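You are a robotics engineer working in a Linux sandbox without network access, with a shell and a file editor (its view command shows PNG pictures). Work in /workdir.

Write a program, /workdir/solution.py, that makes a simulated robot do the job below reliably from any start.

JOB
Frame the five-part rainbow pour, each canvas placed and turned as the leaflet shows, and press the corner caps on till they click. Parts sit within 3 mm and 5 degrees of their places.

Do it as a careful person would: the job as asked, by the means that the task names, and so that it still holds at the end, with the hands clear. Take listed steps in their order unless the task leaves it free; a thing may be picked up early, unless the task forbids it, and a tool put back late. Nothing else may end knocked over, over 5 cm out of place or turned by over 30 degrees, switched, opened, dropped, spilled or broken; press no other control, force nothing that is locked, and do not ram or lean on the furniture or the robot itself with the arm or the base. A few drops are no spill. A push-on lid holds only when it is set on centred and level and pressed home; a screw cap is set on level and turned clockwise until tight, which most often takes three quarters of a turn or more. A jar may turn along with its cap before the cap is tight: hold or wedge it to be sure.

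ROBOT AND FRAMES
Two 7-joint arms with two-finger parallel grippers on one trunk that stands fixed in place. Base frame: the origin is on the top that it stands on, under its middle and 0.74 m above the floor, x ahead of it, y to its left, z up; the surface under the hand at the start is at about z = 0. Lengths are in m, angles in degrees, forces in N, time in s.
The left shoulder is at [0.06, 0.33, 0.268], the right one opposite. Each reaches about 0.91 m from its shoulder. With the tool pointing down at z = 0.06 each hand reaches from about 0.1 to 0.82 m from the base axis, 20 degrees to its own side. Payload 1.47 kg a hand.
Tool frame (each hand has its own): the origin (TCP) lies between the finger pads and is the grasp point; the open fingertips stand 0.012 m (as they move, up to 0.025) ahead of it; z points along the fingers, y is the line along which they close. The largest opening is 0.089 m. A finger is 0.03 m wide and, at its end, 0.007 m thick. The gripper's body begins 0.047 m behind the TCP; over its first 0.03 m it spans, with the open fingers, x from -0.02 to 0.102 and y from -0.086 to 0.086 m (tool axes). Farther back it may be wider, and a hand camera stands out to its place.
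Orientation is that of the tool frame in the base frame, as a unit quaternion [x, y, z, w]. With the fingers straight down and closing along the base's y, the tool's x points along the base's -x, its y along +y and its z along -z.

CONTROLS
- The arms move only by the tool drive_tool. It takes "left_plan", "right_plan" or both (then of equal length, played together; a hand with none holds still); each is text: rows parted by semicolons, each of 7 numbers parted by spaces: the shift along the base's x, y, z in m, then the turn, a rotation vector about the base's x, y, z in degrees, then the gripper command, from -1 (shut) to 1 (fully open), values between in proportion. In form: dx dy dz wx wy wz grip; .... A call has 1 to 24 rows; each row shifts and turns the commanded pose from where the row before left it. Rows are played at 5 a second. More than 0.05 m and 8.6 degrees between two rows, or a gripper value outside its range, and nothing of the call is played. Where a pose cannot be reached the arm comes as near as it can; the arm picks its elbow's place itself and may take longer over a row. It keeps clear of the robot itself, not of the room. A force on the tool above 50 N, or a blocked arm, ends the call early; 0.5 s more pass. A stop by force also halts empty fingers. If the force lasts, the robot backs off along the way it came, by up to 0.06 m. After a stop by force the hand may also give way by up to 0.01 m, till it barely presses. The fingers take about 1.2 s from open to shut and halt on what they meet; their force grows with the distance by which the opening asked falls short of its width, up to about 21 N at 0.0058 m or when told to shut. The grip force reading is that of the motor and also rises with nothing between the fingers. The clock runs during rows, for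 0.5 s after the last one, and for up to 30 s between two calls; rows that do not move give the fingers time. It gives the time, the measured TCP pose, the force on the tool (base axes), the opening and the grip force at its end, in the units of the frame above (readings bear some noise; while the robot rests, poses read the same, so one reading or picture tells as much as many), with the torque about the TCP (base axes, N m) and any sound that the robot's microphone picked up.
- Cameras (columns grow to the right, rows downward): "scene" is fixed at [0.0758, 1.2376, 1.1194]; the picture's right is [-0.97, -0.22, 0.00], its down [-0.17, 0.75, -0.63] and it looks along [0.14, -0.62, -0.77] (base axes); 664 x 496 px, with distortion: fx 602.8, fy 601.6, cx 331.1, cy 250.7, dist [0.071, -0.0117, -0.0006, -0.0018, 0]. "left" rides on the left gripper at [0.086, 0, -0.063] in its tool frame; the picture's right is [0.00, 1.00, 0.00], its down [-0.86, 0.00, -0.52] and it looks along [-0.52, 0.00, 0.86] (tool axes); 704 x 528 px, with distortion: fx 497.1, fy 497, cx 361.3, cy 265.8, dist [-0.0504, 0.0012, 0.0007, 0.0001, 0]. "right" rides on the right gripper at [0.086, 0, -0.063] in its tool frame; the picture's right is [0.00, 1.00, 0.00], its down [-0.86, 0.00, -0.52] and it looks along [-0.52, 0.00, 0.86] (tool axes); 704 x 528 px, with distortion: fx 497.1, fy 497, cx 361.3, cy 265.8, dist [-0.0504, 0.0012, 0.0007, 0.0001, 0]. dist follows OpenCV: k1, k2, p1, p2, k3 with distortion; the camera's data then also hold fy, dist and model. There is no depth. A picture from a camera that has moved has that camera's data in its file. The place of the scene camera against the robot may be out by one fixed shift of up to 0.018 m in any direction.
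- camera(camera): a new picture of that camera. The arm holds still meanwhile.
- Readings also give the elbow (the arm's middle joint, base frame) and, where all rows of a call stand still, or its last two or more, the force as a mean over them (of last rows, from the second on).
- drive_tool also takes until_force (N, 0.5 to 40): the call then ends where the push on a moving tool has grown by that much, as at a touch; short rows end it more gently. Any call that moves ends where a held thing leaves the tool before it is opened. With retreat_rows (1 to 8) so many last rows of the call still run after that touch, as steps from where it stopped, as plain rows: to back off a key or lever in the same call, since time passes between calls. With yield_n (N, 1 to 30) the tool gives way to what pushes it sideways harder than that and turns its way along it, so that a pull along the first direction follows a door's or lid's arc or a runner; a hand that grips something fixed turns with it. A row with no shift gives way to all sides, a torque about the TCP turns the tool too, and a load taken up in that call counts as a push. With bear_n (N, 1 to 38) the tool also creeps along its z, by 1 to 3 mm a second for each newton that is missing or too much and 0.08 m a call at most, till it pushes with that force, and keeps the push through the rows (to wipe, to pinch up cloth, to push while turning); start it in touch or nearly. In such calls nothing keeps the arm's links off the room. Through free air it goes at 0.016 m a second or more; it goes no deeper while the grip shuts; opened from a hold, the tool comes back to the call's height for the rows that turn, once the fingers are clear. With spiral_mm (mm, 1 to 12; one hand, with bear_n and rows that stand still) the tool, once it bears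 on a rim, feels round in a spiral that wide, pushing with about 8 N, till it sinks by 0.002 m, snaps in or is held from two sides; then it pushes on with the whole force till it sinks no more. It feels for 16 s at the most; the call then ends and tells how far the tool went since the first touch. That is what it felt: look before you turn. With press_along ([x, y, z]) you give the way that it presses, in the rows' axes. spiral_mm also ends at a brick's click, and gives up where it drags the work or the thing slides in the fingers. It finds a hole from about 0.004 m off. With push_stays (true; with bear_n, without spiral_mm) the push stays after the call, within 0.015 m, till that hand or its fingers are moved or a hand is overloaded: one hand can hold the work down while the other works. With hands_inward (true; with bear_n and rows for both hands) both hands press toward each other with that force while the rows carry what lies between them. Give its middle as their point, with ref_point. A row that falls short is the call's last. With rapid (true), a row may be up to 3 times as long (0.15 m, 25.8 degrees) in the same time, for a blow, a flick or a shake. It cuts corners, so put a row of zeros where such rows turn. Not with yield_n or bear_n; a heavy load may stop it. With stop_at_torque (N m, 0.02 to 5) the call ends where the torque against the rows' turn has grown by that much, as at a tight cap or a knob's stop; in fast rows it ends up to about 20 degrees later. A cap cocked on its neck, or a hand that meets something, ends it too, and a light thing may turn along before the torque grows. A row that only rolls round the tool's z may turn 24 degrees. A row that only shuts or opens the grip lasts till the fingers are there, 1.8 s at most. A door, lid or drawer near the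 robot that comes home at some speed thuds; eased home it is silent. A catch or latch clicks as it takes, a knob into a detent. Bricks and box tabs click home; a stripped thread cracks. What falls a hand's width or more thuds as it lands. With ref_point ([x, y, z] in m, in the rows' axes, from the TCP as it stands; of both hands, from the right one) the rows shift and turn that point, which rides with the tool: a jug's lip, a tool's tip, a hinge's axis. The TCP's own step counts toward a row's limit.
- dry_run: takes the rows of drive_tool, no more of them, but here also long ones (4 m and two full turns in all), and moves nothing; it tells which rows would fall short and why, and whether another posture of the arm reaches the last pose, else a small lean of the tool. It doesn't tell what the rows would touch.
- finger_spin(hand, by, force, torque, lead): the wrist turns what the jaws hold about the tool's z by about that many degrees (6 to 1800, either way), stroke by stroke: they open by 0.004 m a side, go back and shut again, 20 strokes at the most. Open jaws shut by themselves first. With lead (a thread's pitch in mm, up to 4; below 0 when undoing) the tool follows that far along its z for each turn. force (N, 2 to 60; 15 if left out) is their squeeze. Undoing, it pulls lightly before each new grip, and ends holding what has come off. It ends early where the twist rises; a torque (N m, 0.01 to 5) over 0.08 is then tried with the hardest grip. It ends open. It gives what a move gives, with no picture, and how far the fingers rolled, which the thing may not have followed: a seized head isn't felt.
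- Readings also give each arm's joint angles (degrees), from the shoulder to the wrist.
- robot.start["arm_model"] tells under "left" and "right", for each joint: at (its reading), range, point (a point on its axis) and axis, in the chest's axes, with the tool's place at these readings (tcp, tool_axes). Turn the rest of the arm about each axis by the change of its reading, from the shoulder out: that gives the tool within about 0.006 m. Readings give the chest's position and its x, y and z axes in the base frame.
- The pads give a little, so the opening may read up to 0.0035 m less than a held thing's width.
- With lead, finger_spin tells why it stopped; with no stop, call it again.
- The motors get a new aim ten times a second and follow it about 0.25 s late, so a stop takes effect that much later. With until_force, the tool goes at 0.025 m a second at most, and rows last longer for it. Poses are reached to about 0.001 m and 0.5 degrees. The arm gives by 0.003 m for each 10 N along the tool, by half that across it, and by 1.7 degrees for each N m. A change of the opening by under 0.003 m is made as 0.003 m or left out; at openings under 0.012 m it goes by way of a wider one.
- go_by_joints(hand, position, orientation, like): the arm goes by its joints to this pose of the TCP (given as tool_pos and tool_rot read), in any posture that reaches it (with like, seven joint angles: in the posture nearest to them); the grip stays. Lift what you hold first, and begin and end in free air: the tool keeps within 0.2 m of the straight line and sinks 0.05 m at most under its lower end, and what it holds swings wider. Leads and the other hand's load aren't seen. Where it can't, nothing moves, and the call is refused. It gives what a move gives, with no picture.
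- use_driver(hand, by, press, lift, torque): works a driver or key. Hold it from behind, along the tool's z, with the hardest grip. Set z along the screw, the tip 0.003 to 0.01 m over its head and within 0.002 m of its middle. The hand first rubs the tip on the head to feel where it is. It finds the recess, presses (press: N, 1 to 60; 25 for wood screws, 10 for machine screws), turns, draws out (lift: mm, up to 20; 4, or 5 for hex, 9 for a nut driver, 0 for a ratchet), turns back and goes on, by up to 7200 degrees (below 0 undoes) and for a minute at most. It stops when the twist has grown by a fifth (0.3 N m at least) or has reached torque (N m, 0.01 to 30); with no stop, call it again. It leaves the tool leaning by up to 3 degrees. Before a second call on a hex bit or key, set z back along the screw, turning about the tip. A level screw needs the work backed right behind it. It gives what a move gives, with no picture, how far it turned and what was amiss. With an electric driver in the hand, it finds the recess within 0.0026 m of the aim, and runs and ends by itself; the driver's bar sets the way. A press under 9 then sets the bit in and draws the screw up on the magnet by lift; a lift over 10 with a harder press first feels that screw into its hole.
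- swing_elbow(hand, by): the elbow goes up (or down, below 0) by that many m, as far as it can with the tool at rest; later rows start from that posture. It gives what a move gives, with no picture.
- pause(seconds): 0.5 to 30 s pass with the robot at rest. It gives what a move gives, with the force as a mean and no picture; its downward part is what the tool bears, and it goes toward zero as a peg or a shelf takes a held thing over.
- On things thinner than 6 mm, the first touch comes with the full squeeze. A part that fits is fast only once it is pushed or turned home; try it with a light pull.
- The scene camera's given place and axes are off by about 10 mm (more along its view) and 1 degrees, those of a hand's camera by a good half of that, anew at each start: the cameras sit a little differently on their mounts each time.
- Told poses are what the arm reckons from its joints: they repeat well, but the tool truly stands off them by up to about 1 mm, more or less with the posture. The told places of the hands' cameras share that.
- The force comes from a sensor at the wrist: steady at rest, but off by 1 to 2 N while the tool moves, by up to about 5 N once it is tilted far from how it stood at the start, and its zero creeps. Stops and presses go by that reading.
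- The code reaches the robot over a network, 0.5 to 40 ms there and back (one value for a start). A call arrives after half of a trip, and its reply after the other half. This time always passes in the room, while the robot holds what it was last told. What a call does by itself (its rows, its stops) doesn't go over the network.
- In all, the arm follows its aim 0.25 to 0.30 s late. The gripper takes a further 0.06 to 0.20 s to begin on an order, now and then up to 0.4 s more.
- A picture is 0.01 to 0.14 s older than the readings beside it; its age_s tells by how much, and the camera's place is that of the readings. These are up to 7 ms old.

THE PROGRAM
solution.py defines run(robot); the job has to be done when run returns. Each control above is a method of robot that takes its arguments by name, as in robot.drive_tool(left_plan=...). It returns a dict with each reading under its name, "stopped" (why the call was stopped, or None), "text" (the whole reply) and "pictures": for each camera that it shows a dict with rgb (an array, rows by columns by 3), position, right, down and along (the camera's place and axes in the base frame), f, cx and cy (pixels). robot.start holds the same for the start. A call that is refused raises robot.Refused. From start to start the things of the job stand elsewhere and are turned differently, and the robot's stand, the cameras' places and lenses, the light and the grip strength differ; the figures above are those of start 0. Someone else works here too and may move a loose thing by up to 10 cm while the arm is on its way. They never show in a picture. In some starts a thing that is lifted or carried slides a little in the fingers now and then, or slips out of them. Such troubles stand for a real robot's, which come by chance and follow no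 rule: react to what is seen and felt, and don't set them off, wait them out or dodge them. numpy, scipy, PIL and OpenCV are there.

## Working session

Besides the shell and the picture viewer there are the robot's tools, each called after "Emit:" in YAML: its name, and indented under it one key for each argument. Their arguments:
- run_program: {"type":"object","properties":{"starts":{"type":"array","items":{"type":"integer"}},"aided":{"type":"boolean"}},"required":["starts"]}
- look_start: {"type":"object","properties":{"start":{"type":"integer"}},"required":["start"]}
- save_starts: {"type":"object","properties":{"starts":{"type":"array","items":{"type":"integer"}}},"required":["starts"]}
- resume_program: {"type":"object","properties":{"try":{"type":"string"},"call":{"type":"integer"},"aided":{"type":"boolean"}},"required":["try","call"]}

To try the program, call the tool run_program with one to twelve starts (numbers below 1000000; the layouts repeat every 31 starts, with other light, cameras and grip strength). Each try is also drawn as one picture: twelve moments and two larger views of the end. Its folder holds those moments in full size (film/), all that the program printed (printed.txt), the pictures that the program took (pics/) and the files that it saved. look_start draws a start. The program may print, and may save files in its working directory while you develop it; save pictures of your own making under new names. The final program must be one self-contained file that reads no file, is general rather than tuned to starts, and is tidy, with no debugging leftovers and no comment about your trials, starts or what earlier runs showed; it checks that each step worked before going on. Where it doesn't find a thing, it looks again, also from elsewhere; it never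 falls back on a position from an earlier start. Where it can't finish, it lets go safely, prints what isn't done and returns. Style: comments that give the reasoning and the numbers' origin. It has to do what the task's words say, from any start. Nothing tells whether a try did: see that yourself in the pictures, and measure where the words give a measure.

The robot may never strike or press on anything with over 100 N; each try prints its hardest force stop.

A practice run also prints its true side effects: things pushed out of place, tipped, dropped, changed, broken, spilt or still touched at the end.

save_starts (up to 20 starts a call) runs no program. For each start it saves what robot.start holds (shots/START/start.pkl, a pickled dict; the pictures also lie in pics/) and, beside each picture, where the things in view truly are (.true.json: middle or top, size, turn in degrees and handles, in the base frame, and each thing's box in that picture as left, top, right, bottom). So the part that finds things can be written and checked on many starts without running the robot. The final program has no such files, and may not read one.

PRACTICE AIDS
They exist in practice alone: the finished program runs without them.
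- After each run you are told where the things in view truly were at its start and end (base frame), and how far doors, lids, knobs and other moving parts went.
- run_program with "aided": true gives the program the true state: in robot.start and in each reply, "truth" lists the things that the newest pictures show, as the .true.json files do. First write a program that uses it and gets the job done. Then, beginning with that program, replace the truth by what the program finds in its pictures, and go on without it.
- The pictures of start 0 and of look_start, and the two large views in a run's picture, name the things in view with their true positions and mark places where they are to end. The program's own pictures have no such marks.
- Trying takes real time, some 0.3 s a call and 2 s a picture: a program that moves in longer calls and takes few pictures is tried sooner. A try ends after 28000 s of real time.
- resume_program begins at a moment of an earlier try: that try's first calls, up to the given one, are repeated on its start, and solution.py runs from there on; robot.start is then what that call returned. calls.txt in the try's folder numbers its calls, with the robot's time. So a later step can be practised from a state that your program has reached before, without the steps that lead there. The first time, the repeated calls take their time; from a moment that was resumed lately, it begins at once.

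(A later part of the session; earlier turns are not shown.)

View /workdir/tmp/a.png

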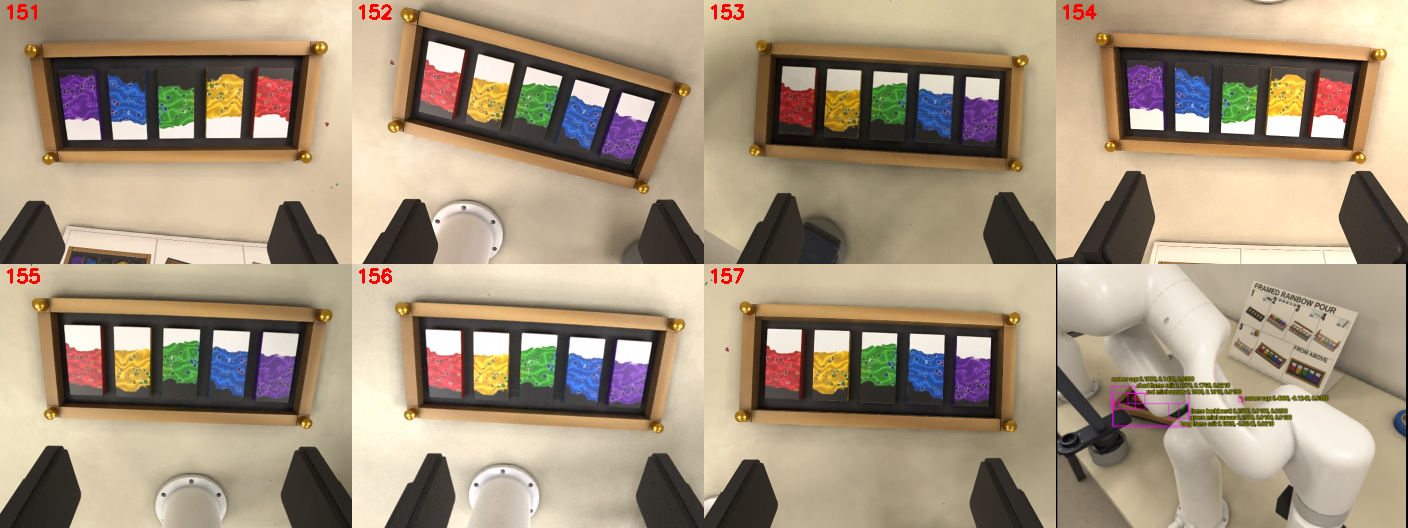

